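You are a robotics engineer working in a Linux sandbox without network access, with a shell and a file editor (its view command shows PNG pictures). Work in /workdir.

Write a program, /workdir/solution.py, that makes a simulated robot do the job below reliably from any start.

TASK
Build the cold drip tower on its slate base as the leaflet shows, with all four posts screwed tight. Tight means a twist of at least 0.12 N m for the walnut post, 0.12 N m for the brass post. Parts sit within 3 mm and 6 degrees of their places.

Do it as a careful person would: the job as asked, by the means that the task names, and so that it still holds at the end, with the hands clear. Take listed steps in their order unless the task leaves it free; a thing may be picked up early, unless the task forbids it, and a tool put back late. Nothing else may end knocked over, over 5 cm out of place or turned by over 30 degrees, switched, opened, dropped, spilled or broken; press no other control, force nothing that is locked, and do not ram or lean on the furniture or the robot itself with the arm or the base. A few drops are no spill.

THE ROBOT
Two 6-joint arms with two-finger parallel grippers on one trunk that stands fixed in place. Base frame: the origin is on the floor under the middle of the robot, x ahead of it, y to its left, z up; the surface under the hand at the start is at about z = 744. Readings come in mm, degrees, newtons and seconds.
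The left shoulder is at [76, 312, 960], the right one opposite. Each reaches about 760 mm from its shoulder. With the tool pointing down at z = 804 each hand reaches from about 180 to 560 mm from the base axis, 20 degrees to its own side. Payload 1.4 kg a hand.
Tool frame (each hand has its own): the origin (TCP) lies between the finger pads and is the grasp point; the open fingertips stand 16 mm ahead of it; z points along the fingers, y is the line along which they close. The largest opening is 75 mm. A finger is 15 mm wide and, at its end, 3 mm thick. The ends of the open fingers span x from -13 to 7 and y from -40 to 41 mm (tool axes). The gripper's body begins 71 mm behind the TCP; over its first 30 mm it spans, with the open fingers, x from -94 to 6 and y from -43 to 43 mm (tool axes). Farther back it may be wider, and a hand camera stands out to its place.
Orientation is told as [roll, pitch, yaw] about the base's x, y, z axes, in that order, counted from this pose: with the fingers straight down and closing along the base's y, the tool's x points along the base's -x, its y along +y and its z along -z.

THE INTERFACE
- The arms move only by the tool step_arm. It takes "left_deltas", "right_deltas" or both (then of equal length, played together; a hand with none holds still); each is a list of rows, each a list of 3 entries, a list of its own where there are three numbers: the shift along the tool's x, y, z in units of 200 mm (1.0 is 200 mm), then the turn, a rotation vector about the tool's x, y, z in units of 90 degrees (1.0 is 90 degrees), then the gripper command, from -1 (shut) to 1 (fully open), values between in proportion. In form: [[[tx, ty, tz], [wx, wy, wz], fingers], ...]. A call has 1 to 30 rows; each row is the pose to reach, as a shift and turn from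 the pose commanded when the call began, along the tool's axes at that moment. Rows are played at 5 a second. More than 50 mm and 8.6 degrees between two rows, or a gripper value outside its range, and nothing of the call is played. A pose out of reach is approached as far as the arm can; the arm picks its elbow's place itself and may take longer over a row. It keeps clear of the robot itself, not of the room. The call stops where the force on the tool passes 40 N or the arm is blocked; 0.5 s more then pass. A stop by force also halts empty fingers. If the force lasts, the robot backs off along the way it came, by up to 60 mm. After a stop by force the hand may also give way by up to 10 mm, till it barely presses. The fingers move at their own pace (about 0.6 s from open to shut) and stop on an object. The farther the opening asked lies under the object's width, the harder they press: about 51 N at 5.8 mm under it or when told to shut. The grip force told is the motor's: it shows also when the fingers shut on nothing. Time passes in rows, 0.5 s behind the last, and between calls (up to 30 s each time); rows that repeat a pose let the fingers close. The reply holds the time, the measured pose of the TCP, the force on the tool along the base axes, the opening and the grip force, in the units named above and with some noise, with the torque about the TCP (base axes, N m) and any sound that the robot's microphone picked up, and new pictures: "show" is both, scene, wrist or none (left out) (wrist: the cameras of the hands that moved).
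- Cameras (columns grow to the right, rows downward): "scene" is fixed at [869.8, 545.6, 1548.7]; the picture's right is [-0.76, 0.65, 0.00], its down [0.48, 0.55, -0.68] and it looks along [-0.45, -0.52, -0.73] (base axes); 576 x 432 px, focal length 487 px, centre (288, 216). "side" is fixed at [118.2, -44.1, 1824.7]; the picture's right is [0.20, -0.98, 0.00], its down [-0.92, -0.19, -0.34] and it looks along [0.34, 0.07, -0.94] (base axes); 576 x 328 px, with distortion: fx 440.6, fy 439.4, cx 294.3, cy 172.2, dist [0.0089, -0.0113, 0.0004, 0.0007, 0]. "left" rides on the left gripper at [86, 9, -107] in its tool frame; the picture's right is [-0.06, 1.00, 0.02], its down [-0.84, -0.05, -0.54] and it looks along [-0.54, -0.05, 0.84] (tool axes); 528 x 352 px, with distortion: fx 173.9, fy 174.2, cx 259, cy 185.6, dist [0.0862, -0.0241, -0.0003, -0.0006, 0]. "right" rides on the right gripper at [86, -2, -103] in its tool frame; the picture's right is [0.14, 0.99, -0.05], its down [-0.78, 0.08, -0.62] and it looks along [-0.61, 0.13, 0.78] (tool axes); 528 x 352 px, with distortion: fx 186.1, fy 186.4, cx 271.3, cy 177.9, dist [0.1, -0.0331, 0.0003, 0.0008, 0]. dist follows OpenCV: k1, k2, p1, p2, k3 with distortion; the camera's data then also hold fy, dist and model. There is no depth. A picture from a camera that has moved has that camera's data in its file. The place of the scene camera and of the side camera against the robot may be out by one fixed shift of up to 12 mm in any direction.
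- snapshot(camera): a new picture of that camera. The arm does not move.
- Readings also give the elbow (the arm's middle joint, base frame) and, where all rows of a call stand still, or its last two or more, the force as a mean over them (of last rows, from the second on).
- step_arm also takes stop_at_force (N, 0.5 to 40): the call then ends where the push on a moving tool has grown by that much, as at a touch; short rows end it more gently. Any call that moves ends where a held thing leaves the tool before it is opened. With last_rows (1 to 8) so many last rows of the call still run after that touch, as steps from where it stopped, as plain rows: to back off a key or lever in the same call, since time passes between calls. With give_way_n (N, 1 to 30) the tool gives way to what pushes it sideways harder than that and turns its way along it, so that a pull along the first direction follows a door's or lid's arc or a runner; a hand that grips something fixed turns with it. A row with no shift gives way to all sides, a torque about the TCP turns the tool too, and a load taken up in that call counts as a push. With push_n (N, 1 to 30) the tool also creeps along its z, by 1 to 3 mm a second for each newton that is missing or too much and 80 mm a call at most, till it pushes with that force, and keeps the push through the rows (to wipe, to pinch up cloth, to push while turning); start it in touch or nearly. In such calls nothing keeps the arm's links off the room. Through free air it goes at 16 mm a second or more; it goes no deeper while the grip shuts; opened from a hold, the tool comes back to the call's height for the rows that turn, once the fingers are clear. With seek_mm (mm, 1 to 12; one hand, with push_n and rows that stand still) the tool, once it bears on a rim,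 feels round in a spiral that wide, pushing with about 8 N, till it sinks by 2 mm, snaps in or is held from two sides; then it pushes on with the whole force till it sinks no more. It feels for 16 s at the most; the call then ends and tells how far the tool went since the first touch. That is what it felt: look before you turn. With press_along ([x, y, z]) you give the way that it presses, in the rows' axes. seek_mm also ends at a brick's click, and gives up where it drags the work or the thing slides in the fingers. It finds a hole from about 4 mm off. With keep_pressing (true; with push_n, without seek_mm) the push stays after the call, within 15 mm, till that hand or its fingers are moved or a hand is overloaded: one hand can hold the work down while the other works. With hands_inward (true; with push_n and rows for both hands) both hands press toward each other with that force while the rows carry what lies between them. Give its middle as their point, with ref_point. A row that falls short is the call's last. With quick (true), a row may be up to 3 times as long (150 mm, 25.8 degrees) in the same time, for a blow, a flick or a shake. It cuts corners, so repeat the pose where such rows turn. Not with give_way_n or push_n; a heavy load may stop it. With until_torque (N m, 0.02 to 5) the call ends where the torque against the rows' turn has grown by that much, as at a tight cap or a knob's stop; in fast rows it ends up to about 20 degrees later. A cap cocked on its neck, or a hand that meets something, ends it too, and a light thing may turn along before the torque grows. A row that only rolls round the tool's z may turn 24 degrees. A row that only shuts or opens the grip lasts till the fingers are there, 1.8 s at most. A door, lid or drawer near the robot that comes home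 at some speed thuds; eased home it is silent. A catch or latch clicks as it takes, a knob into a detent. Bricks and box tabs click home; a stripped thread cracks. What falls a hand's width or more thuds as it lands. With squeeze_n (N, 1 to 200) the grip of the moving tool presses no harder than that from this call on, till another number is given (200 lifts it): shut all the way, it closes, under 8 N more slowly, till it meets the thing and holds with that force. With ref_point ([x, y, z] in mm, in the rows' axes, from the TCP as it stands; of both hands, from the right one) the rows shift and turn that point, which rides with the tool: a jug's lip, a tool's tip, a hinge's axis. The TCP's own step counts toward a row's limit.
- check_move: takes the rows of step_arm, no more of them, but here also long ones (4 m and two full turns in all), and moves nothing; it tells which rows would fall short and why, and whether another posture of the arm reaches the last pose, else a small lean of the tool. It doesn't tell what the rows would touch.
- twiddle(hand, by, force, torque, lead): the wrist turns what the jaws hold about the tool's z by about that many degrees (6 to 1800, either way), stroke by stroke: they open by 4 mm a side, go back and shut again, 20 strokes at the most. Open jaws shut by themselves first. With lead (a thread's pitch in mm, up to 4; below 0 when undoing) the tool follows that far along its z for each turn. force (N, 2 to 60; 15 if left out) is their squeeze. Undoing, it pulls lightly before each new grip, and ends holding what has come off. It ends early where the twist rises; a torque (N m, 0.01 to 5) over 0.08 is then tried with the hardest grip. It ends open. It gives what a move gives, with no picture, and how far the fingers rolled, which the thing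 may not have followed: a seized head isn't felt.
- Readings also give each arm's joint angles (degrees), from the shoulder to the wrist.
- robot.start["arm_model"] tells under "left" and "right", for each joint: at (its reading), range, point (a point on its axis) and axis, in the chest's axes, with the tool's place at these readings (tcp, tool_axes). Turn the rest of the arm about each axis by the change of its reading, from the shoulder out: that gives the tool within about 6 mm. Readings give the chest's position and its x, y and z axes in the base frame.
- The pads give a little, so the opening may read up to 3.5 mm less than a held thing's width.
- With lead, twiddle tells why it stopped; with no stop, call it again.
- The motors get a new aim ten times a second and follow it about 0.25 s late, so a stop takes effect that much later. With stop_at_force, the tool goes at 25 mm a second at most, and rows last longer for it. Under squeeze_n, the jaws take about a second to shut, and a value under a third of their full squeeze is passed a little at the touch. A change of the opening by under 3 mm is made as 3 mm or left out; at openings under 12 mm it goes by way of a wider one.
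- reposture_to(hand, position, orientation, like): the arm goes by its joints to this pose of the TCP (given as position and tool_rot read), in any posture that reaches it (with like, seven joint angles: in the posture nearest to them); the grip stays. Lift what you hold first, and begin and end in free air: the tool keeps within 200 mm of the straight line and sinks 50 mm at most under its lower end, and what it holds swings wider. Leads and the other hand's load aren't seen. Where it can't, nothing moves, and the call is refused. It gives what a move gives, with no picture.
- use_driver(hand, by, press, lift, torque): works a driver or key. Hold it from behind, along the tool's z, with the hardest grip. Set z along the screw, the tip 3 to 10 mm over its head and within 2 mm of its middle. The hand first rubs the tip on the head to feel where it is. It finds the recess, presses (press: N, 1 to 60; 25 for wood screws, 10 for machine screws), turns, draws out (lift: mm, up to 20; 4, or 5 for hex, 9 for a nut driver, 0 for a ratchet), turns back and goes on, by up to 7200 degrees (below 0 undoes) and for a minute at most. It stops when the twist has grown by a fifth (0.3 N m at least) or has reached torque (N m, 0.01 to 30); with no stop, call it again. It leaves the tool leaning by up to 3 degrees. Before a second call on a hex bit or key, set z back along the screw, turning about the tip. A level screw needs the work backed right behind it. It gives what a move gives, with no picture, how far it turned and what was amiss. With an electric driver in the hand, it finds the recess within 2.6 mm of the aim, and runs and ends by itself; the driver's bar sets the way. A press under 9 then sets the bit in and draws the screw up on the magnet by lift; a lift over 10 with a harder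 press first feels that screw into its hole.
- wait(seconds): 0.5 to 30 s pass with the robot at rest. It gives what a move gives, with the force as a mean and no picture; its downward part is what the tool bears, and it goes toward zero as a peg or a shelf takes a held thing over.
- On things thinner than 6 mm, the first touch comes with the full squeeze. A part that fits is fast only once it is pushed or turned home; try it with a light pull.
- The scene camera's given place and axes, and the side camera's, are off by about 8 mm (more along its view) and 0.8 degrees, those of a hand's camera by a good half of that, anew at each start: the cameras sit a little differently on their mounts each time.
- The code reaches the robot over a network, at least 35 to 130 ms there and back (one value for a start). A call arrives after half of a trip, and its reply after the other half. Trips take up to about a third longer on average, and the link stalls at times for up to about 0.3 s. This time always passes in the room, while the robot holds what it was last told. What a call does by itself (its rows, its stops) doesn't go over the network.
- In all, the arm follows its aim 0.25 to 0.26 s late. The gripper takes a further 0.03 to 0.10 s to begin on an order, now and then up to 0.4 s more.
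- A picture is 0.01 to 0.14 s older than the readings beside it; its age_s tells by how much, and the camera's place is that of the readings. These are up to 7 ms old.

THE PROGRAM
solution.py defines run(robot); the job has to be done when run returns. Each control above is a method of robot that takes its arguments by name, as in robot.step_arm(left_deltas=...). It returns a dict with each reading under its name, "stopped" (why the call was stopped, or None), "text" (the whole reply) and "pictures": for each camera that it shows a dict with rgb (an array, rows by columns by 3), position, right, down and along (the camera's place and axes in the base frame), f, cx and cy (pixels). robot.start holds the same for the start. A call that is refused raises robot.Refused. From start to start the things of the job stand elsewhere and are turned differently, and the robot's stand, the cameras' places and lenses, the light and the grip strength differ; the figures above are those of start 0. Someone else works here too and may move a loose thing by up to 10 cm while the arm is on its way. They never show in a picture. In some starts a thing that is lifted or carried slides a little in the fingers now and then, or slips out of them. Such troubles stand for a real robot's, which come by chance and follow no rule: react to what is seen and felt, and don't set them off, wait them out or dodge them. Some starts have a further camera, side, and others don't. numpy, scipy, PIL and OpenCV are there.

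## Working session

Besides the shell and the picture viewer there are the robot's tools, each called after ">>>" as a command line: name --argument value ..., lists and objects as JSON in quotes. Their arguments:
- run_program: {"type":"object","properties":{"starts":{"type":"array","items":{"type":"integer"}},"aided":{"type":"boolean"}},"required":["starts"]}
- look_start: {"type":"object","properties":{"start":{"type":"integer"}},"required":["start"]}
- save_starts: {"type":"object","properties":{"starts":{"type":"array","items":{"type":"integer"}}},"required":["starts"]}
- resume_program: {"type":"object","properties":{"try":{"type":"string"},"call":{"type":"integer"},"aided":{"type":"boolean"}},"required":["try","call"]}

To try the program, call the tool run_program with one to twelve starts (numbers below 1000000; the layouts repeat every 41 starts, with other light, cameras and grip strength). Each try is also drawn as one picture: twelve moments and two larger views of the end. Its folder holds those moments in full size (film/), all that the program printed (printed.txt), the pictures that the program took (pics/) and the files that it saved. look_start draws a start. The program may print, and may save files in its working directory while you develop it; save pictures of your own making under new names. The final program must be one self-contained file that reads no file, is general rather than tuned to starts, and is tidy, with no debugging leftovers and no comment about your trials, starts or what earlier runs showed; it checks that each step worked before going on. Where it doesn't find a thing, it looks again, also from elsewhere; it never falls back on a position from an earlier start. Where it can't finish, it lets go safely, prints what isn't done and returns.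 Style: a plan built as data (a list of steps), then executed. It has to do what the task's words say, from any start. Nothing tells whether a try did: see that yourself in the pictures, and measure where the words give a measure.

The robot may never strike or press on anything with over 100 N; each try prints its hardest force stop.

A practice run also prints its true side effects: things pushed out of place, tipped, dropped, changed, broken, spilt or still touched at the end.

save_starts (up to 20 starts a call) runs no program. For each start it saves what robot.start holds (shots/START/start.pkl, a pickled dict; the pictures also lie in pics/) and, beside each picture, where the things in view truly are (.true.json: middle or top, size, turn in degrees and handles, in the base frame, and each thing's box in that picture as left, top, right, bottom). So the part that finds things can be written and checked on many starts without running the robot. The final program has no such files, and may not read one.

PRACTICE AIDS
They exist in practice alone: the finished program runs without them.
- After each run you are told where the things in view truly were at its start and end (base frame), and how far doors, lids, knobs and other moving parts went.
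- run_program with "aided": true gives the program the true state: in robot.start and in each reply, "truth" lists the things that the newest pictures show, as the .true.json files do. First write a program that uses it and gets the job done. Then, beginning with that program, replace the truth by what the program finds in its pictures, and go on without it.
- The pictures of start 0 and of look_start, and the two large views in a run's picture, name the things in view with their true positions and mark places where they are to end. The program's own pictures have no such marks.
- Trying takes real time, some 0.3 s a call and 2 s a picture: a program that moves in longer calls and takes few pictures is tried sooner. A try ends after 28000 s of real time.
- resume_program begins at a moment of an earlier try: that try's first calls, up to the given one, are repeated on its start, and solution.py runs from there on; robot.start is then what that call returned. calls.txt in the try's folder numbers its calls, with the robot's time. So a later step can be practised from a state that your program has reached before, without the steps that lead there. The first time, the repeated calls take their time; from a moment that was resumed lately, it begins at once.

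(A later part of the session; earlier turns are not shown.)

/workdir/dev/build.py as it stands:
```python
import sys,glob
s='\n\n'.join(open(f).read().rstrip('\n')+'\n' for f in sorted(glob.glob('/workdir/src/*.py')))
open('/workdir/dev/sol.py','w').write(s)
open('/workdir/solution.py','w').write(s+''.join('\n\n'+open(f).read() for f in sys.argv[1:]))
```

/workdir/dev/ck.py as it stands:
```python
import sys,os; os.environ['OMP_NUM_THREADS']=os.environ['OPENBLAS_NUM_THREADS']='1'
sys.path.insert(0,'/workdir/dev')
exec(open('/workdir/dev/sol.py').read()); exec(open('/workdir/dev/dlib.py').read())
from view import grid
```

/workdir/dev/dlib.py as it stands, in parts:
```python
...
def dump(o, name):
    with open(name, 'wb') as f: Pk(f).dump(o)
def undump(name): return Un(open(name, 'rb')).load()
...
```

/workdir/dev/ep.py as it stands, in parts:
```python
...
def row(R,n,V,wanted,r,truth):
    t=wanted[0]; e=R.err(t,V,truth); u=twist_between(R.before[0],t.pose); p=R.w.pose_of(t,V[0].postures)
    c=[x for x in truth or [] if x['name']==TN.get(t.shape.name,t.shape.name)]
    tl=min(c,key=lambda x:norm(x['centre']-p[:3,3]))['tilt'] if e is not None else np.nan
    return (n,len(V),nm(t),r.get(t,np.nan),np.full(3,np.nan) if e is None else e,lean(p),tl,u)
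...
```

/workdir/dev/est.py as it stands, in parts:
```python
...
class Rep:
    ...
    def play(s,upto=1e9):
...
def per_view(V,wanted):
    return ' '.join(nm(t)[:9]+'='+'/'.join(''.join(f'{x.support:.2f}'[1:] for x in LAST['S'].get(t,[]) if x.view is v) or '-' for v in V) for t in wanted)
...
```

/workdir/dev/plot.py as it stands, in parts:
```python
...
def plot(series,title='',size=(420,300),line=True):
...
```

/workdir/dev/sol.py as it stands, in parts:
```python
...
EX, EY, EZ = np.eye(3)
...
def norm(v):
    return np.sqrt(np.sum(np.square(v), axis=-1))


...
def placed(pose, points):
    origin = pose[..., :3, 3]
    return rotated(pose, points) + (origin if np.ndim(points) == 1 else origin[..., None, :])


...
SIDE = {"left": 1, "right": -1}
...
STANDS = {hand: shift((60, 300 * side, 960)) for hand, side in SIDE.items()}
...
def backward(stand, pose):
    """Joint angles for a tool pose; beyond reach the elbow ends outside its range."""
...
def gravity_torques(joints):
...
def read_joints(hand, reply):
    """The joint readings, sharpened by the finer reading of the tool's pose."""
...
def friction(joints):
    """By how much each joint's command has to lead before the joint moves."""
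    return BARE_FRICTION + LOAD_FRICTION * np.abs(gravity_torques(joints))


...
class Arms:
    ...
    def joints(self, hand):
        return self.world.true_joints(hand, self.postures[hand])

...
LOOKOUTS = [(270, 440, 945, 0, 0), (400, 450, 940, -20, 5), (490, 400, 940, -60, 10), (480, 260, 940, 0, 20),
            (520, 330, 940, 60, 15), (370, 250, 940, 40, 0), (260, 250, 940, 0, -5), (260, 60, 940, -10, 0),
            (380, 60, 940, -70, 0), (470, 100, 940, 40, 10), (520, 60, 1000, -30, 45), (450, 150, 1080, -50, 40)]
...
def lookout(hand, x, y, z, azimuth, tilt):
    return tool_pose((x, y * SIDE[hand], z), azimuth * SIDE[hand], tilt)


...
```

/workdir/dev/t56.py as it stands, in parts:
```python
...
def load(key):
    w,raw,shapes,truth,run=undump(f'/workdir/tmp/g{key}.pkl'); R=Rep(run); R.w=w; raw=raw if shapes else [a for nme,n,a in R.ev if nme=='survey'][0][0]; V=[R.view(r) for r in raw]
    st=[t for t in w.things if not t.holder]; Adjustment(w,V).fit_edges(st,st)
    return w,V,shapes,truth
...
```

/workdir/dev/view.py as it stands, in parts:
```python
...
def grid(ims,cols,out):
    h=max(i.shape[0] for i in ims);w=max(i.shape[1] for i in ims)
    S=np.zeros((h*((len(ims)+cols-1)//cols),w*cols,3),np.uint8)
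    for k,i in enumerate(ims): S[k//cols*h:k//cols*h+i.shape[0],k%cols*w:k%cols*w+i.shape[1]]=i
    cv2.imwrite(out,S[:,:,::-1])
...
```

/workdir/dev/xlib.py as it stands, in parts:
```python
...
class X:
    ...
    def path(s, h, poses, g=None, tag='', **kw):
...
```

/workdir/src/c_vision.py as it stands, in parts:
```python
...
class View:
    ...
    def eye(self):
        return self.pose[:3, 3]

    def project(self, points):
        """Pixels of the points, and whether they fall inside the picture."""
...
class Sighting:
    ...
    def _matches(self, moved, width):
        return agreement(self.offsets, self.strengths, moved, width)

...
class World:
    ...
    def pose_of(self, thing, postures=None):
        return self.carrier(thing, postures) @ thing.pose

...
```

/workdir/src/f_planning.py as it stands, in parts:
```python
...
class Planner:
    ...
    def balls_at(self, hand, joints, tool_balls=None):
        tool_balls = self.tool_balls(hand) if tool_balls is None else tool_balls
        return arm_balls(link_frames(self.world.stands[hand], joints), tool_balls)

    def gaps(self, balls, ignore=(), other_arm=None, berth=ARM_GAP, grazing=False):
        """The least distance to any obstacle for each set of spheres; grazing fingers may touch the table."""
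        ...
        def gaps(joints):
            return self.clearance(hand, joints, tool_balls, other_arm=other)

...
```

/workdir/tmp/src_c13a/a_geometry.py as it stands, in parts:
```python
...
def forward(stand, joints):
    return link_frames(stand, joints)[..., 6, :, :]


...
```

View /workdir/tmp/a.png

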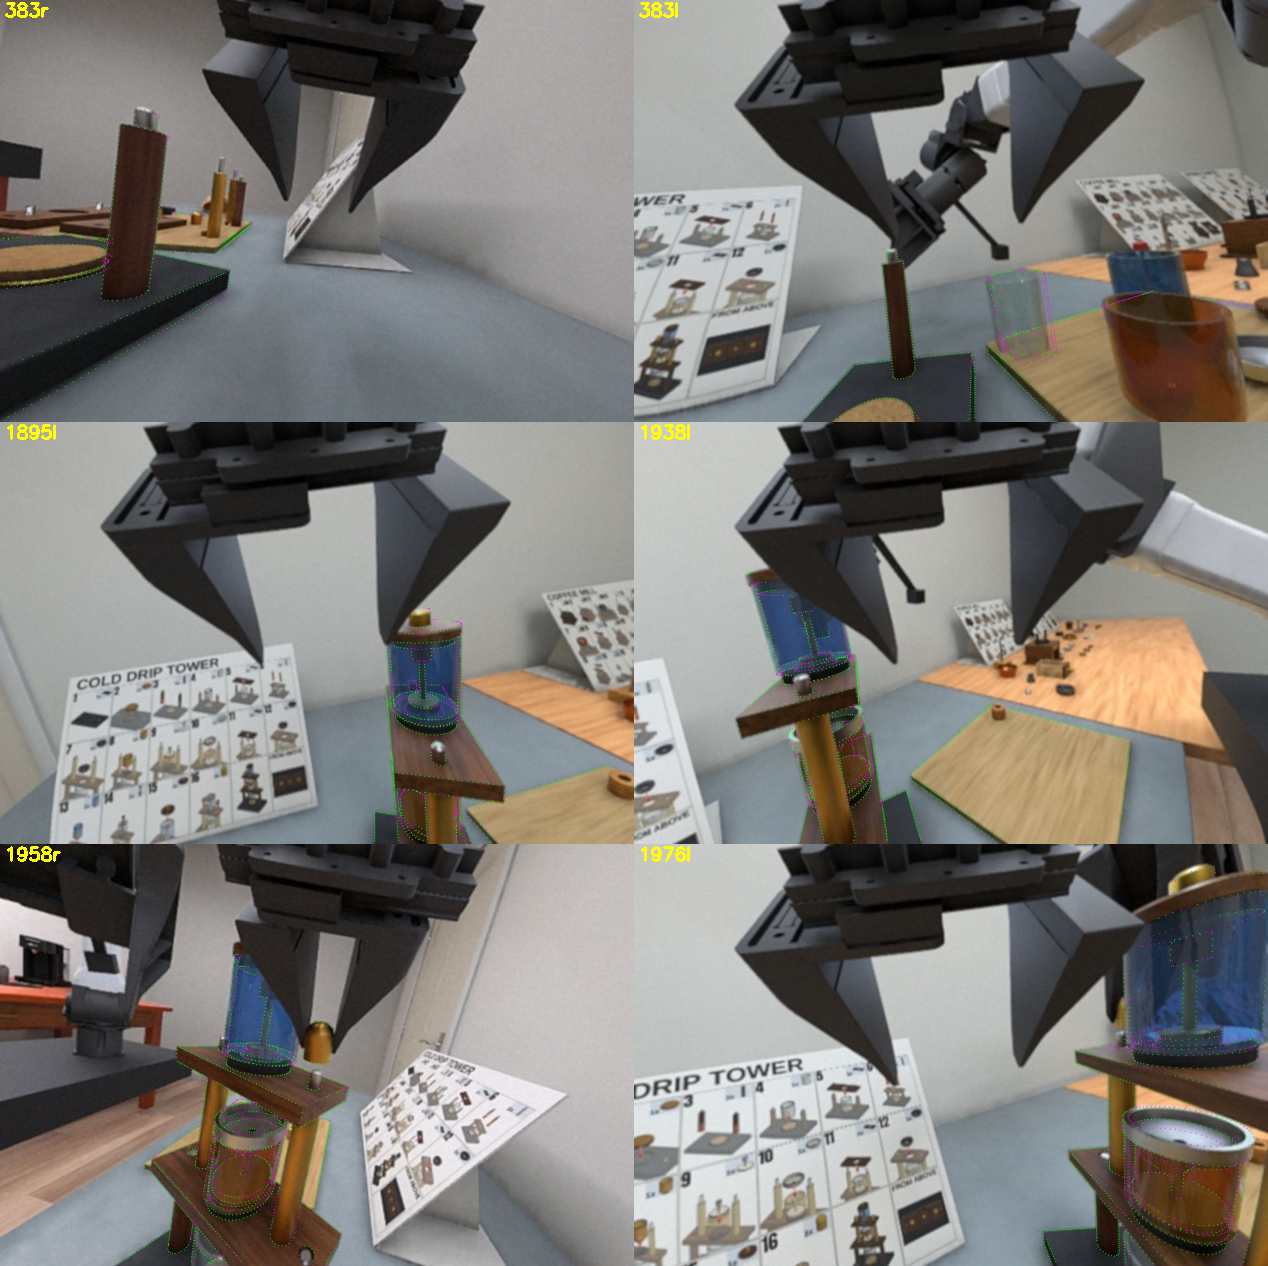

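```bash
cd /workdir/dev && cat > t78.py <<'E'
from ck import *
import re,matplotlib; matplotlib.use('Agg'); import matplotlib.pyplot as plt
E
python3 -c "import matplotlib" ; cat plot.py | head -30; cat > t78.py <<'E'
from ck import *
import re
D=[]
for d in sorted(glob.glob('/workdir/runs/02[3467]*/events.pkl')):
    ev=pickle.load(open(d,'rb')); raw={}
    for nme,n,a in ev:
        if nme=='track':
            held=[x[1] for x in a[5] if x[3]]
            for v in a[0]:
                for h,r in v[2].items(): raw[r[0],h[0]]=(r,held[0] if held else '')
    for l in open(d[:-10]+'say.txt'):
        m=re.match(r'\[(\d+) \d+s\]  settle (\w)',l)
        if m and (int(m[1]),m[2]) in raw and not ('318' in d and int(m[1])>800):
            r,held=raw[int(m[1]),m[2]]; D.append((d[-14:-11],m[2],int(m[1]),held,r[1],r[3]))
pickle.dump(D,open('/workdir/tmp/settles.pkl','wb')); print(len(D))
E
python3 t78.py; python3 - <<'E'
import os; os.chdir('/workdir/dev')
from ck import *
D=pickle.load(open('/workdir/tmp/settles.pkl','rb'))
for s,h,n,held,q,c in D:
    if (s,h) in(('306','r'),) and n>1400 or (s,h)==('318','r'): print(s,n,held[:9].ljust(9),gravity_torques(q)[1:4].round(1),(q-c)[:5].round(1),friction(q)[1:4].round(1))
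E
```

```text
import numpy as np,cv2
COL=[(220,0,0),(0,140,0),(0,0,220),(200,120,0),(160,0,160),(0,150,150),(0,0,0)]
def plot(series,title='',size=(420,300),line=True):
    im=np.full((size[1],size[0],3),255,np.uint8)
    X=np.concatenate([np.ravel(s[0]) for s in series]);Y=np.concatenate([np.ravel(s[1]) for s in series])
    x0,x1,y0,y1=np.nanmin(X),np.nanmax(X),np.nanmin(Y),np.nanmax(Y)
    f=lambda x,y:(int(40+(x-x0)/(x1-x0+1e-9)*(size[0]-50)),int(size[1]-20-(y-y0)/(y1-y0+1e-9)*(size[1]-40)))
    for lo,hi,ax in((x0,x1,0),(y0,y1,1)):
        st=10**np.floor(np.log10((hi-lo+1e-9)/3)); st*=[1,2,5][int((hi-lo)/st>8)+int((hi-lo)/st>16)]
        for v in np.arange(np.ceil(lo/st),np.floor(hi/st)+1)*st:
            a,b=(f(v,y0),f(v,y1)) if ax==0 else (f(x0,v),f(x1,v))
            cv2.line(im,a,b,(220,220,220)); cv2.putText(im,f'{v:g}',(a[0]-8,size[1]-5) if ax==0 else (2,a[1]+4),0,0.35,(0,0,0))
    for k,(x,y) in enumerate(series):
        P=[f(a,b) for a,b in zip(x,y) if np.isfinite(a+b)]
        for p in P: cv2.circle(im,p,2,COL[k%7],-1)
        if line: cv2.polylines(im,[np.array(P)],False,COL[k%7])
    cv2.putText(im,title,(45,12),0,0.45,(0,0,0))
    return im
2621
306 1447           [5.6 4.3 1.1] [-0.   0.4  0.3 -0.1 -0.1] [1.  0.8 1. ]
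306 1466 drip spre [11.6  5.9  1. ] [-0.1  0.9 -0.4  0.4  0.3] [1.6 1.  1. ]
306 1470 drip spre [11.4  6.   1. ] [-0.1  0.2  0.7 -0.5  0.2] [1.6 1.  1. ]
306 1650           [6.2 4.9 1.4] [ 0.1  0.3  0.5 -0.4 -0.1] [1.  0.8 1.1]
306 1671 blue glas [9.9 6.1 1.3] [-0.1  0.7  0.9  0.1  0.1] [1.4 1.  1.1]
306 1675 blue glas [9.7 6.2 1.4] [-0.   0.4  1.6  0.2 -0.1] [1.4 1.  1.1]
306 1679 blue glas [9.7 6.2 1.4] [-0.3  0.6  0.6  0.5  0.1] [1.4 1.  1.1]
306 1709           [7.8 5.4 1.3] [ 0.1  0.5  0.3 -0.4 -0. ] [1.2 0.9 1.1]
306 1728 drip nozz [6.1 6.6 1.6] [-0.1  0.1  0.9  0.3  0.1] [1.  1.  1.2]
306 1734 drip nozz [10.   5.7  1.3] [ 0.  -0.5  1.3 -0.3 -0.1] [1.4 0.9 1.1]
306 1738 drip nozz [10.1  5.8  1.3] [-0.   0.1  1.5 -0.5  0.1] [1.5 0.9 1.1]
306 1742 drip nozz [10.1  5.8  1.3] [-0.1  0.5  1.1 -0.1  0.1] [1.5 0.9 1.1]
306 1774           [6.3 3.8 0.8] [-0.1  0.7  0.3 -0.5 -0.1] [1.  0.7 0.9]
306 1795 walnut co [9.1 6.1 1.4] [ 0.  -0.1  0.6  0.2 -0. ] [1.4 1.  1.1]
306 1799 walnut co [9.1 6.2 1.4] [-0.1 -0.2  1.1  0.   0.1] [1.3 1.  1.1]
306 1803 walnut co [9.1 6.2 1.4] [-0.2  0.4  0.5  0.3  0.1] [1.4 1.  1.1]
306 1882           [11.3  5.2  1.5] [-0.1  0.4  0.4 -0.2  0.2] [1.6 0.9 1.2]
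306 1928 brass fin [12.   5.5  1. ] [ 0.   0.8  1.6 -0.5  0. ] [1.7 0.9 1. ]
306 1932 brass fin [12.1  5.4  1. ] [-0.  -1.5  6.5 -2.8 -0.1] [1.7 0.9 1. ]
306 1936 brass fin [12.1  5.3  1. ] [-0.  -0.4  1.3 -0.8 -0.5] [1.7 0.9 1. ]
306 1946 brass fin [12.   5.4  1. ] [ 0.  -2.6  7.  -3.2 -0.3] [1.7 0.9 1. ]
306 1950 brass fin [12.   5.3  1. ] [-0.  -1.6  3.9 -1.9 -0.2] [1.7 0.9 1. ]
306 1968 brass fin [12.1  5.3  1. ] [-0.2 -0.7  2.9 -1.5 -0.4] [1.7 0.9 1. ]
306 1987 brass fin [7.9 4.2 1.3] [-0.2  0.2  0.6  0.2  0.3] [1.2 0.8 1.1]
306 1991 brass fin [7.9 4.2 1.3] [-0.   0.5  0.4 -0.3  0.2] [1.2 0.8 1.1]
306 1995 brass fin [7.9 4.2 1.2] [-0.   0.3  0.6  0.1  0.2] [1.2 0.8 1.1]
306 2003 brass fin [8.  4.2 1.2] [-0.1  0.8  0.2  0.1  0.4] [1.2 0.8 1.1]
306 2029           [6.7 3.  1.5] [ 0.2  0.3  0.3 -0.2 -0.2] [1.1 0.6 1.2]
306 2096 brass fin [10.7  6.1  1.2] [-0.   0.   2.  -0.8 -0.3] [1.5 1.  1. ]
306 2100 brass fin [10.7  6.2  1.2] [ 0.1  0.5  0.4 -0.  -0.4] [1.5 1.  1.1]
318 151           [7.7 5.3 1.1] [ 0.1  0.3  0.3 -0.2  0. ] [1.2 0.9 1. ]
318 170 walnut po [12.9  6.2  1.1] [-0.   0.9  0.4 -0.1 -0. ] [1.8 1.  1. ]
318 174 walnut po [12.9  6.2  1.1] [-0.1  0.3  1.1 -0.3 -0.1] [1.8 1.  1. ]
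318 184 walnut po [12.9  6.2  1.1] [-0.   0.5  0.4  0.3 -0.1] [1.8 1.  1. ]
318 223 walnut po [12.9  6.2  1.2] [ 0.1  0.3  0.5  0.2 -0.2] [1.8 1.  1. ]
318 260 walnut po [13.3  6.1  1. ] [ 0.   0.3  0.2  0.3 -0.2] [1.8 1.  1. ]
318 264 walnut po [13.3  6.1  1. ] [ 0.1  0.2 -0.5  0.6 -0.1] [1.8 1.  1. ]
318 268 walnut po [13.4  6.1  1. ] [-0.2  0.7  0.9 -0.4 -0.1] [1.8 1.  1. ]
318 442           [9.6 5.5 0.9] [ 0.1  0.2  0.3 -0.2 -0. ] [1.4 0.9 1. ]
318 461 walnut po [10.8  5.8  0.9] [-0.1  0.4 -0.   0.1  0.1] [1.5 0.9 1. ]
318 465 walnut po [10.8  5.8  0.9] [-0.   0.1  0.7 -0.1  0.2] [1.5 0.9 1. ]
318 469 walnut po [10.9  5.8  0.9] [-0.   0.4  0.3 -0.4  0. ] [1.5 0.9 1. ]
318 711           [6.1 4.1 0.8] [-0.1 -0.   0.3  0.2  0.1] [1.  0.7 0.9]
318 730 long deck [12.5  5.8  0.7] [-0.1  0.7  1.3 -0.7 -0.1] [1.7 0.9 0.9]
318 734 long deck [12.5  5.8  0.7] [-0.1  1.   0.5  0.1 -0.2] [1.7 0.9 0.9]
318 764           [5.5 5.1 0.9] [-0.  -0.1  0.2  0.1 -0.1] [1.  0.9 1. ]
318 785 brass pos [12.3  6.1  1.1] [-0.2  0.4  1.9 -0.1  0.1] [1.7 1.  1. ]
318 789 brass pos [12.3  6.1  1.1] [-0.1  1.   0.4  0.7  0.1] [1.7 1.  1. ]Traceback (most recent call last):
  File "<string>", line 1, in <module>
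    import matplotlib
ModuleNotFoundError: No module named 'matplotlib'
```

```bash
cd /workdir/dev && sed -n '/^JOINT_LOW/,/^$/p;/^def joint_room/,/^$/p;/^def read_joints/,/^$/p;/^def backward/,/^$/p' ../src/a_geometry.py; python3 - <<'E'
from ck import *
from plot import plot
D=pickle.load(open('/workdir/tmp/settles.pkl','rb'))
Q=np.array([d[4] for d in D]); C=np.array([d[5] for d in D]); light=np.array([d[3] in('','brass finial','seat ring','cork coaster','walnut cover','white filter','drip nozzle','drip spreader','walnut post') for d in D])
dz=(forward(np.eye(4),Q)-forward(np.eye(4),C))[:,2,3]; T=np.array([gravity_torques(q)[1] for q in Q])
print([(d[2],d[4].round(1)[1:4],d[5].round(1)[1:4]) for d in D if d[0]=='306' and d[2] in(1928,1932,1946)])
for lo in range(-180,180,10):
    k=light&(Q[:,2]>=lo)&(Q[:,2]<lo+10)
    if k.sum(): print(lo,k.sum(),dz[k].mean().round(1),dz[k].std().round(1),(Q-C)[k,1:4].mean(0),(Q-C)[k,1:4].std(0))
grid([plot([(Q[light,2],dz[light]),(Q[~light,2],dz[~light])],'dz vs q3',line=False),plot([(T[light],dz[light])],'dz vs T',line=False),plot([(Q[light,2],(Q-C)[light,2])],'dq3',line=False)],3,'/workdir/tmp/a.png')
E
```

```text
JOINT_LOW = np.array([-140, -88, -74, -88, -88, -118])
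JOINT_HIGH = np.array([140, 118, 85, 88, 88, 118])
FULL_OPENING = 75.0
LINK_MASSES = [(1, 1.3, (0, 0, 132)), (2, 1.0, (122, 0, 45)), (3, 0.45, (60, 0, 45)),
               (4, 0.4, (20, 0, 0)), (5, 0.7, (75, 0, -5))]

def backward(stand, pose):
    """Joint angles for a tool pose; beyond reach the elbow ends outside its range."""
    wrist = inverse(stand) @ pose @ inverse(FLANGE)
    centre = wrist[..., :3, 3]
    swing = heading(centre)
    m = turn(EZ, -swing) @ wrist
    pitch = np.arctan2(-m[..., 2, 0], m[..., 0, 0])
    x = norm(centre[..., :2]) - LINKS[1, 0] - LINKS[4, 0] * np.cos(pitch)
    z = centre[..., 2] + LINKS[4, 0] * np.sin(pitch)
    upper, lower = norm(LINKS[2]), norm(LINKS[3])
    bend = np.arccos(np.clip((x * x + z * z - upper ** 2 - lower ** 2) / (2 * upper * lower), -1, 1))
    lift = np.arctan2(x, z) - np.arctan2(lower * np.sin(bend), upper + lower * np.cos(bend))
    elbow = bend - np.arctan2(LINKS[3, 0], LINKS[3, 2])
    return np.stack([swing * RAD, lift, elbow, pitch - lift - elbow,
                     np.arcsin(np.clip(m[..., 1, 0], -1, 1)),
                     np.arctan2(-m[..., 1, 2], m[..., 1, 1])], axis=-1) / RAD

def joint_room(joints):
    return np.minimum(joints - JOINT_LOW, JOINT_HIGH - joints).min(axis=-1)

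def read_joints(hand, reply):
    """The joint readings, sharpened by the finer reading of the tool's pose."""
    told, side = reply[hand + "_joint angles"], SIDE[hand]
    joints = np.array([-side * told[0], told[1], told[3] - 90, told[4],
                       side * (told[5] - 90), -side * told[6]])
    weights = np.repeat([0.3, 1.0], 3)
    frames = link_frames(STANDS[hand], joints)
    slope = jacobian(frames) * weights[:, None]
    miss = twist_between(frames[6], read_pose(hand, reply)) * weights
    return joints + np.linalg.solve(slope.T @ slope + np.eye(6), slope.T @ miss)
[(1928, array([ 51.6, -62.8,  68.3]), array([ 50.8, -64.4,  68.8])), (1932, array([ 53.9, -67.8,  70.9]), array([ 55.3, -74.3,  73.7])), (1946, array([ 52.7, -66.9,  71.1]), array([ 55.3, -73.9,  74.3]))]
-80 4 -6.5 4.5 [-1.06  3.27 -1.39] [0.5  1.4  0.37]
-70 7 -10.0 5.2 [-0.92  3.83 -1.64] [1.01 2.03 1.04]
-60 18 -7.4 2.6 [ 0.03  1.28 -0.33] [0.47 0.8  0.45]
-50 83 -5.6 2.9 [0.34 0.43 0.03] [0.35 0.62 0.37]
-40 187 -5.7 2.5 [0.36 0.38 0.09] [0.29 0.5  0.31]
-30 215 -5.0 1.7 [0.31 0.4  0.05] [0.27 0.48 0.3 ]
-20 206 -4.7 1.7 [0.26 0.41 0.07] [0.24 0.4  0.27]
-10 209 -4.2 1.9 [0.28 0.31 0.12] [0.22 0.33 0.25]
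0 210 -4.1 1.7 [0.25 0.31 0.12] [0.18 0.26 0.28]
10 190 -3.7 1.5 [0.22 0.31 0.1 ] [0.18 0.24 0.34]
20 124 -2.8 1.5 [0.22 0.23 0.06] [0.18 0.26 0.24]
30 129 -2.3 1.3 [ 0.18  0.25 -0.01] [0.16 0.2  0.23]
40 123 -1.9 1.3 [ 0.16  0.25 -0.04] [0.19 0.18 0.21]
50 117 -1.4 1.0 [ 0.1   0.25 -0.04] [0.21 0.18 0.25]
60 35 -0.9 0.7 [0.04 0.18 0.02] [0.22 0.2  0.25]
70 1 -0.4 0.0 [-0.43  0.43  0.55] [0. 0. 0.]
```

View /workdir/tmp/a.png

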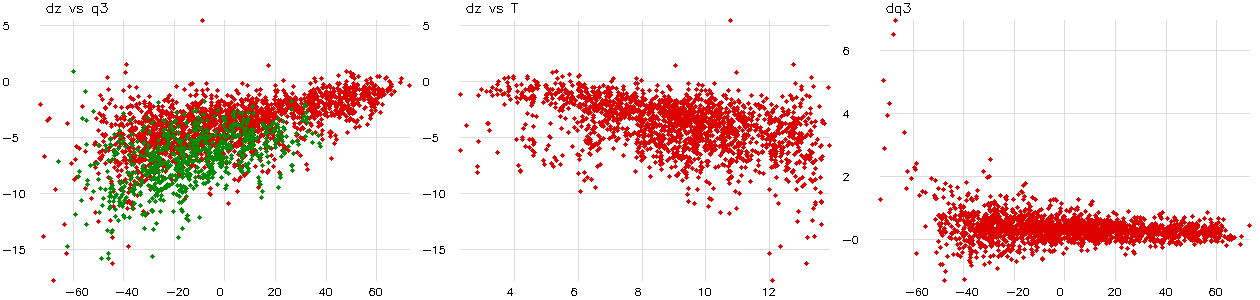

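```bash
cd /workdir/dev && python3 - <<'E'
from ck import *
from plot import plot
L=pickle.load(open('/workdir/runs/027_start306/calls.pkl','rb'))
for n in (379,381,385,389): o=L[n-1][2]; print(n,L[n-1][0],o['right_position'],read_joints('right',o).round(1),o['right_ft_force'],o['right_torque'],len(L[n-1][1].get('right_deltas',[])))
ims=[]
for run in ('027_start306','027_start287','027_start324','027_start318'):
    b=undump(sorted(glob.glob(f'/workdir/runs/{run}/c0*.pkl'))[2]); P=b.world.clutter.data; B=np.array([b.world.pose_of(t)[:3,3] for t in b.world.things])
    P=P[(P[:,0]<900)&(abs(P[:,1])<500)]
    S=[(-P[:,1],P[:,0]),(-B[:,1],B[:,0])]
    if '306' in run:
        print(b.arms.commands['right'].round(1)); H=b.planner.balls_at('right',b.arms.joints('right')); S.append((-H[:,1],H[:,0])); print(b.planner.gaps(H))
        T=forward(STANDS['right'],b.arms.commands['right']); W=np.array([placed(T,np.array(r[0])*200) for r in L[384][1]['right_deltas']]); S.append((-W[:,1],W[:,0])); print(W[::3].round().tolist())
    ims.append(plot(S,run,size=(520,400),line=False))
grid(ims,2,'/workdir/tmp/a.png')
E
```

```text
379 step_arm [548.1, -12.3, 929.7] [ 27.7  67.3 -76.9  75.7  20.5 -48.2] [-1.3, 0.4, -0.8] [-0.1, 0.05, -0.08] 0
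381 step_arm [653.7, -21.6, 863.6] [ 16.2  88.2 -90.2  47.6  46.4 -38.3] [-0.7, -0.4, 3.3] [-0.09, 0.02, -0.09] 11
385 step_arm [492.8, -593.5, 960.0] [-34.9  67.8 -87.7  88.1   3.1  -3.2] [0.1, -0.4, 0.0] [-0.01, -0.07, -0.01] 27
389 step_arm [273.3, -471.1, 986.9] [-38.7   4.7   7.5  72.3   1.8  -7.2] [3.2, -1.7, 1.4] [0.1, 0.02, -0.06] 12
[ 16.2  66.4 -37.9  12.7  46.2 -33.3]
82.6919655305644
[[663.0, -27.0, 860.0], [667.0, -86.0, 894.0], [663.0, -174.0, 916.0], [637.0, -259.0, 938.0], [590.0, -335.0, 957.0], [526.0, -396.0, 973.0], [447.0, -441.0, 985.0], [360.0, -465.0, 991.0], [278.0, -469.0, 992.0]]
```

View /workdir/tmp/a.png

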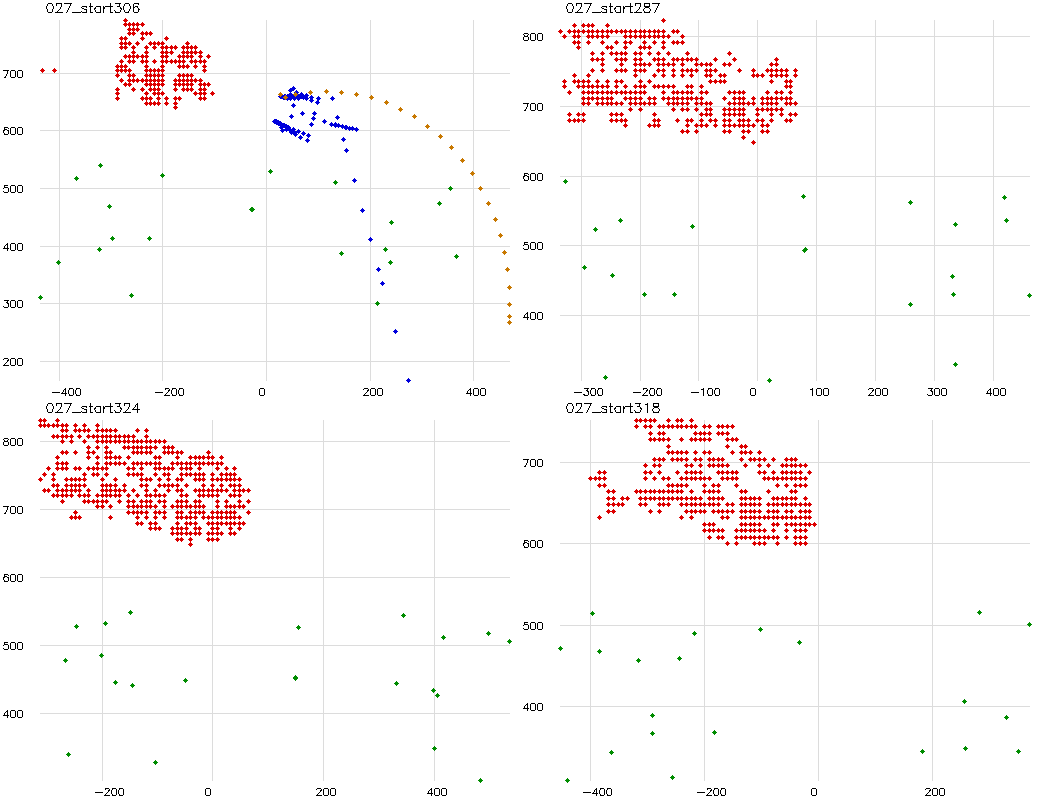

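```bash
cd /workdir/dev && python3 - <<'E'
from ck import *
print([int(backward(STANDS['left'],lookout('left',*p))[2]) for p in LOOKOUTS])
for f in sorted(glob.glob('/workdir/runs/02[67]*/calls.pkl')):
    L=pickle.load(open(f,'rb')); q=np.array([[o[h+'_joint angles'][3]-90 for h in SIDE] for n,k,o in L if n=='step_arm']); print(f[-13:-10],q.min(0).round(),(q<-58).sum(),end='; ')
E
cd /workdir; python3 - <<'E'
import sys; sys.path.insert(0,'/workdir/dev'); from sub import *
sub('a','[-140, -88, -74, -88, -88, -118]','[-140, -88, -61, -88, -88, -118]')
E
sleep 500; wc -l /tmp/ep.log
```

```text
[17, -9, -31, -6, -36, 4, 24, 4, -28, -40, -10, -16]
250 [-55. -56.] 0; 255 [-58. -44.] 0; 256 [-59. -59.] 8; 260 [-62. -46.] 1; 266 [-63. -54.] 2; 269 [-59. -66.] 5; 276 [-51. -68.] 1; 283 [-62. -54.] 1; 284 [-59. -70.] 10; 285 [-67. -65.] 5; 287 [-59. -77.] 70; 289 [-51. -64.] 2; 299 [-55. -47.] 0; 304 [-69. -41.] 17; 306 [-64. -90.] 69; 309 [-57. -65.] 4; 317 [-49. -44.] 0; 318 [-65. -66.] 8; 322 [-41. -64.] 3; 324 [-72. -66.] 12; 29 /tmp/ep.log
```

```bash
cd /workdir && sleep 570; wc -l /tmp/ep.log
```

```text
39 /tmp/ep.log
```

```bash
cd /workdir && while pgrep -f "ep.py make" >/dev/null; do sleep 5; done; grep ERR /tmp/ep.log; ls tmp/ep/*.pkl | wc -l; python3 - <<'E'
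import pickle,glob,numpy as np,collections
S=collections.defaultdict(list)
for f in glob.glob('/workdir/tmp/ep/*.rows'):
    for rows in pickle.load(open(f,'rb')):
        for r in rows:
            if r[1]>1 and np.isfinite(r[4][0]): S[r[2]].append((np.linalg.norm(r[4][:2]),abs(r[4][2]),abs(r[5]-r[6])))
for k,v in S.items():
    v=np.array(v); print(f'{k:15}',len(v),'med',np.median(v,0).round(1),'xy>2.5',(v[:,0]>2.5).sum(),'z>3',(v[:,1]>3).sum(),'tilt>5',(v[:,2]>5).sum())
E
```

```text
126
cork_coaster    201 med [0.8 0.5 0.9] xy>2.5 11 z>3 13 tilt>5 9
walnut_post     185 med [1.1 0.7 0.4] xy>2.5 17 z>3 4 tilt>5 0
glass_server    329 med [0.6 0.5 0.5] xy>2.5 0 z>3 0 tilt>5 0
long_deck       192 med [0.6 0.5 0.3] xy>2.5 2 z>3 0 tilt>5 0
seat_ring       364 med [1.  0.6 0.5] xy>2.5 36 z>3 11 tilt>5 0
amber_glass     264 med [1.5 0.9 0.6] xy>2.5 26 z>3 6 tilt>5 0
white_filter    393 med [0.9 0.4 0.5] xy>2.5 2 z>3 0 tilt>5 0
drip_spreader   513 med [1.1 0.5 0.6] xy>2.5 38 z>3 16 tilt>5 8
short_deck      201 med [0.9 0.6 0.3] xy>2.5 2 z>3 4 tilt>5 0
blue_glass      190 med [1.1 0.6 0.4] xy>2.5 19 z>3 6 tilt>5 0
drip_nozzle     213 med [1.5 0.9 0.6] xy>2.5 54 z>3 15 tilt>5 1
walnut_cover    157 med [1.3 0.8 1.1] xy>2.5 12 z>3 6 tilt>5 0
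brass_finial    459 med [1.3 0.8 0.9] xy>2.5 67 z>3 25 tilt>5 10
```

```bash
cd /workdir && cat >> dev/ep.py <<'E'
def one(f):
    R=Rep.__new__(Rep); R.w,R.T,R.last,R.ev,R.P=undump(f)
    return [row(R,n,V,wanted,r,truth)+(per_view(V,wanted[:1]),) for n,V,wanted,r,old,truth in R.play(R.ev[0][1]+70) if wanted[0].holder]
def bad(r): return r[1]>1 and (norm(r[4])>4 or abs(r[5]-r[6])>6)
if __name__=='__main__' and sys.argv[1]=='test':
    import multiprocessing as mp,collections
    F=sorted(glob.glob('/workdir/tmp/ep/*.pkl')); O=dict(zip([os.path.basename(f)[:-4] for f in F],mp.Pool(2).map(one,F,1))); pickle.dump(O,open(f'/workdir/tmp/ep/{sys.argv[2]}.res','wb'))
    C=collections.Counter(r[2][-7:] for v in O.values() for r in v if bad(r)); A=[r for v in O.values() for r in v]
    print(sys.argv[2],len(A),'bad',sum(C.values()),dict(C),'low',sum(r[3]<.35 for r in A),'rms',np.sqrt(np.nanmean([min(norm(r[4]),6)**2 for r in A if r[1]>1])).round(3))
if __name__=='__main__' and sys.argv[1]=='diff':
    A,B=[pickle.load(open(f'/workdir/tmp/ep/{k}.res','rb')) for k in sys.argv[2:4]]
    s=lambda v:''.join('X' if bad(r) else '.' for r in v)
    print('; '.join(f'{k} {A[k][0][2][-6:]} {s(A[k])}>{s(B[k])}' for k in A if s(A[k])!=s(B[k]) or 'all' in sys.argv and 'X' in s(B[k])))
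if __name__=='__main__' and sys.argv[1]=='show':
    for k in sys.argv[2:]:
        for r in one(f'/workdir/tmp/ep/{k}.pkl'): print(k[:3],r[0],r[8],r[4].round(1),round(r[5]),r[6],r[7][[0,2,4]].round(1))
E
cd dev; time python3 ep.py test base; cd ..; python3 dev/build.py; cd dev; python3 ep.py test g8; python3 ep.py diff base g8 all
```

```text
base 920 bad 165 {'preader': 28, 'at_ring': 25, '_nozzle': 35, '_finial': 40, 'e_glass': 6, 'coaster': 15, 'ut_post': 3, 'r_glass': 6, 'ng_deck': 1, 'rt_deck': 2, 't_cover': 4} low 13 rms 3.225
Still running in the background as job /tmp/bash_jobs.1000/1d08a7c0cd33 (pid 7527).
real	5m57.107s
user	11m32.724s
sys	0m8.044s
```

```bash
tail -n 2 /tmp/bash_jobs.1000/1d08a7c0cd33/stdout
```

```text
g8 920 bad 154 {'preader': 24, 'at_ring': 37, '_nozzle': 34, 'e_glass': 6, '_finial': 30, 'coaster': 7, 'ut_post': 3, 'r_glass': 6, 'ng_deck': 1, 'rt_deck': 2, 't_cover': 4} low 11 rms 3.18
127_1547 reader .X..............>.X..............; 127_1960 reader ..XX............>..X.............; 128_1418 t_ring .XXX.>.XXX.; 129_1406 t_ring .X....>.X....; 129_1521 nozzle .X....>.XX...; 131_2272 finial .....XXX.....>.............; 134_1625 t_ring .X...>.XXX.; 134_1676 _glass .....X.>.....X.; 134_1735 nozzle ..XXXX...>..XXXXXX.; 134_2054 finial .XXX.>.XXX.; 139_1755 t_ring .X.XXXX>.X.XXXX; 139_1822 t_ring .XX......>.X.......; 147_1816 reader .XXXXXXXXXXXXXXX>.XXXXXXXXXXX....; 147_2101 reader ..............X.>.............XX.; 147_2550 nozzle .XX...>.XXXXX; 154_101 oaster ....X...>....X...; 154_1620 nozzle ........>..X.....; 154_1927 finial .XX..>.XX..; 177_1323 reader .XXXX>.XXXX; 177_1651 nozzle .XXXXXXX>.XXXXXXX; 193_1817 t_ring .XX...>.XXX..; 196_103 oaster .XXXX.XX>....X.XX; 196_2527 nozzle .XX.....>.XX.....; 200_1425 reader ....X>....X; 200_1482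 reader .XX....>.XX....; 200_412 t_post .X.......>.X.......; 204_1618 reader .XX...>.XX...; 204_1891 nozzle .XXXXXXXX..>...........; 204_2027 finial .XX...>.XX...; 205_2607 finial .XXXX>.XXXX; 250_101 oaster ......X.X...X>......X.....X; 250_1726 t_ring .X...>.XXX.; 250_1839 nozzle .XXX....>.XXX....; 250_1972 finial ..X..>.....; 255_106 _glass .XXXXX>.XXXXX; 255_165 oaster .XXXX>.....; 255_765 g_deck ....X.>....X.; 256_1528 t_ring .XX....>.XX....; 256_156 t_post .XX....>.XX....; 269_1265 t_ring .XX...........>.XXXXXXXXX....; 269_1684 t_ring .XXX.....>.XXX.....; 269_1765 t_ring .X......>.X......; 284_1811 finial ....XX>......; 285_1644 nozzle ..X....>..X....; 287_1907 finial .XXXX>.XXXX; 289_1586 t_ring .XX....>.XX....; 304_101 oaster .X..>.X..; 306_1538 t_deck .X.X..>.X.X..; 306_1659 _glass ..XXXXX>..XXXXX; 306_1716 nozzle .XXXXXX>.XXXXXX; 306_1783 _cover ..XXXX>..XXXX; 306_1838 finial ...X.>...X.; 306_1889 finial .XXXXXXXX>.XXXXXXXX; 306_2038 finial .XXXX>.XXXX; 306_2143 finial ...XX.>...XX.; 324_1307 _glass ........X>........X; 324_1573 t_ring ......>.X....; 324_1692 nozzle ...X...>...X...; 324_1867 finial ..XXXX>......
```

```bash
cd /workdir/dev && cat > epv.py <<'E'
import pickle,sys,numpy as np
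np.set_printoptions(suppress=True)
A=pickle.load(open(f'/workdir/tmp/ep/{sys.argv[1]}.res','rb')); N=int(sys.argv[2])
f=lambda v:','.join(f'{x:.0f}' for x in v).replace('-0','0')
for k in sys.argv[3:]: print(k,A[k][0][2][-6:],*[f'{r[0]} {r[8].split("=")[1]} e{f(r[4])} t{r[5]:.0f}/{r[6]} u{f(r[7][[0,2,4]])}' for r in A[k][:N]],sep=' | ')
E
python3 epv.py g8 4 134_1625 250_1726 269_1265 269_1684 128_1418 193_1817 256_1528 289_1586 139_1755 147_1816 177_1323 200_1482 204_1618 134_1735 147_2550 177_1651 250_1839 304_101
```

```text
134_1625 | t_ring | 1628 .84 e6,-2,-2 t0/1 u-1,1,-1 | 1635 .80/.43 e5,6,-3 t1/0 u-1,2,-1 | 1639 .81/.40 e5,5,-4 t1/1 u1,0,0 | 1643 .79/.45 e6,6,-4 t1/1 u0,1,0
250_1726 | t_ring | 1729 .84 e4,-3,-3 t1/0 u-2,2,0 | 1736 .83/.54 e5,-4,-4 t0/1 u0,1,-1 | 1740 .80/.27 e5,-4,-3 t1/1 u0,0,0 | 1744 .39/.21 e5,-4,-3 t1/1 u0,0,0
269_1265 | t_ring | 1268 .87 e3,0,-1 t1/1 u-1,2,0 | 1277 .87/.49 e6,-6,-3 t1/0 u-1,2,1 | 1281 .84/.49 e5,-6,-3 t0/1 u0,-1,0 | 1285 .75/.40 e6,-6,-2 t0/1 u0,0,0
269_1684 | t_ring | 1687 .77 e0,1,-1 t1/1 u-1,0,1 | 1694 .82/.31 e4,-2,-4 t1/1 u0,0,0 | 1698 .86/.29 e5,-2,-4 t0/1 u0,0,0 | 1704 .79/.31 e5,-2,-4 t0/1 u0,0,0
128_1418 | t_ring | 1421 .83 e2,1,-1 t2/1 u-1,1,-1 | 1428 .82/.35 e3,-3,-2 t0/2 u0,0,0 | 1432 .84/.29 e3,-3,-3 t2/1 u0,0,0 | 1436 .82/.24 e3,-3,-2 t3/1 u0,0,0
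193_1817 | t_ring | 1820 .81 e6,-1,1 t1/0 u-2,1,-1 | 1827 .81/.33 e3,-5,-4 t0/2 u0,0,0 | 1831 .83/.45 e4,-4,-5 t1/1 u0,0,0 | 1835 .80/.39 e4,-4,-4 t0/1 u0,0,0
256_1528 | t_ring | 1531 .76 e-2,4,1 t0/1 u-1,1,0 | 1538 .83/.50 e6,4,0 t3/3 u1,5,-3 | 1542 .71/.41 e5,3,0 t1/1 u1,-1,1 | 1548 .71/.51 e2,1,0 t1/0 u2,-3,1
289_1586 | t_ring | 1589 .84 e4,-3,-2 t2/0 u-3,3,-2 | 1596 .75/.31 e5,-5,-4 t1/2 u-1,1,0 | 1600 .76/.41 e4,-4,-4 t1/3 u0,-1,0 | 1606 .75/.85 e1,-1,-1 t1/3 u3,-4,2
139_1755 | t_ring | 1758 .83 e2,2,0 t0/1 u-1,2,0 | 1765 .83/.12 e6,-3,-2 t0/2 u0,0,0 | 1774 .85/.06 e2,-1,1 t1/2 u0,0,0 | 1783 .84/.78 e-1,-4,1 t2/1 u2,4,-1
147_1816 | reader | 1819 .74 e8,4,-5 t4/1 u2,-2,0 | 1826 .69/.38 e4,-1,-3 t1/5 u3,-4,1 | 1830 .65/.37 e5,0,-4 t1/4 u0,0,0 | 1836 .58/.54 e4,0,-4 t1/3 u0,0,-1
177_1323 | reader | 1326 .84 e2,-2,0 t0/0 u-1,2,-1 | 1333 .69/.48 e4,1,-2 t2/1 u-2,2,-2 | 1337 .68/.44 e4,1,-3 t1/2 u0,1,-1 | 1341 .69/.51 e4,0,-3 t1/4 u0,0,-1
200_1482 | reader | 1485 .54 e5,-3,-4 t4/7 u0,-2,-2 | 1492 .34/.56 e4,-6,-5 t1/4 u-2,1,-1 | 1496 .15/.42 e5,-7,-5 t0/5 u-1,1,0 | 1502 .60/.79 e0,-1,0 t5/5 u5,-8,5
204_1618 | reader | 1621 .81 e4,2,-2 t2/1 u-2,3,-3 | 1628 .77/.48 e5,-1,-1 t0/3 u-1,1,-1 | 1632 .74/.63 e4,-1,-2 t0/4 u1,-1,0 | 1636 .73/.54 e3,-1,-1 t1/4 u0,0,0
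134_1735 | nozzle | 1738 .74 e-2,3,-2 t2/1 u3,-3,1 | 1745 .73/.03 e2,1,3 t29/28 u-4,3,-2 | 1749 .71/.04 e3,1,3 t27/27 u0,1,0 | 1755 .69/.29 e6,-1,-2 t0/1 u0,0,0
147_2550 | nozzle | 2553 .75 e5,-1,0 t1/1 u-3,4,-2 | 2560 .75/.34 e8,3,1 t25/25 u-1,4,2 | 2564 .79/.40 e9,3,1 t27/27 u0,1,1 | 2570 .77/.21 e8,2,-3 t1/0 u0,0,0
177_1651 | nozzle | 1654 .73 e2,1,1 t1/1 u-2,3,-2 | 1661 .73/- e4,-4,2 t25/25 u-2,5,2 | 1665 .75/- e5,-5,3 t25/27 u0,1,2 | 1671 .78/.28 e5,-7,-2 t0/0 u0,0,0
250_1839 | nozzle | 1842 .79 e5,0,0 t1/1 u-1,2,1 | 1851 .75/.36 e3,3,1 t28/27 u0,0,0 | 1855 .74/.36 e4,3,2 t27/26 u0,0,0 | 1861 .73/.33 e4,3,-2 t1/1 u0,0,0
304_101 | oaster | 104 .90 e-2,-1,2 t6/0 u-2,0,6 | 111 .80/.53 e0,-1,5 t1/6 u3,-4,1 | 115 .85/.49 e1,-1,0 t10/11 u-1,4,-9 | 119 .96/.48 e0,-1,0 t8/5 u-1,0,-3
```

```bash
cd /workdir/dev && cat > epz.py <<'E'
"""epz.py half zoom key:n ..."""
from ep import *
ims=[]; H=int(sys.argv[1]); Z=int(sys.argv[2])
for kn in sys.argv[3:]:
    k,N=kn.split(':'); R=Rep.__new__(Rep); R.w,R.T,R.last,R.ev,R.P=undump(f'/workdir/tmp/ep/{k}.pkl')
    for n,V,wanted,r,old,truth in R.play(int(N)+.5): pass
    t=wanted[0]; w=R.w
    for v in V:
        c=v.project(placed(w.pose_of(t,v.postures),EZ*t.shape.height/2))[0].round()
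        im=cv2.resize(cv2.getRectSubPix(v.rgb,(2*H+1,2*H+1),tuple(map(float,c))),None,fx=Z,fy=Z,interpolation=cv2.INTER_CUBIC); im=(255*(im/255)**.7).astype(np.uint8)
        for s in LAST['S'].get(t,[]):
            if s.view is v:
                for p,q in zip(s.pixels+s.normals*s.moved[:,None],s._matches(s.moved,.8).max(1)):
                    cv2.circle(im,tuple(np.rint((p-c+H+.5)*Z-.5).astype(int).tolist()),1,(0,255,0) if q>.3 else (255,0,255),-1)
        im=im[::-1,::-1].copy(); cv2.putText(im,f'{kn}{v.hand[0]}',(3,14),0,.5,(255,0,0)); ims.append(im)
grid(ims,4,'/workdir/tmp/a.png')
E
python3 epz.py 45 4 269_1265:1277 134_1625:1635 289_1586:1596 128_1418:1428 147_2550:2560 177_1651:1671; grep -n "^RING\|^NOZZLE" -A4 ../src/b_shapes.py
```

```text
243:RING = (Shape("seat ring").turned((18.5, 0), (19, 7.8), (23.9, 7.8), (23.9, 16), (14.8, 16), (14.8, 0))
244-        .painted("black", [12], 19.5))
245-AMBER_GLASS = (Shape("amber glass").turned((13.6, 0), (14, 13.8), (27, 13.8), (27, 65.7), (24.5, 65.7))
246-               .glazed((24.5, GLASS_FLOOR), (24.5, 65.7)).painted("amber", [24, 48]))
247-BLUE_GLASS = (Shape("blue glass").turned((13.6, 0), (14, 13.8), (27, 13.8), (27, 79.7), (24.5, 79.7))
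--
253:NOZZLE = (Shape("drip nozzle").turned((5.8, 0), (6.6, 26.2), (11.6, 26.2), (11.6, 29), (2.3, 29), (2.3, 66),
254-                                      (7.4, 66), (7.3, 77.5), (0, 77.5))
255-          .painted("red", [72]).painted("brass", [16, 24]))
256-COVER = (Shape("walnut cover").turned((23.4, 0), (24, 5.7), (27.4, 5.7), (27.5, 12.9), (7.8, 12.9), (7.1, 25.8), (0, 25.8))
257-         .painted("walnut", [10], 19).painted("brass", [20]))
```

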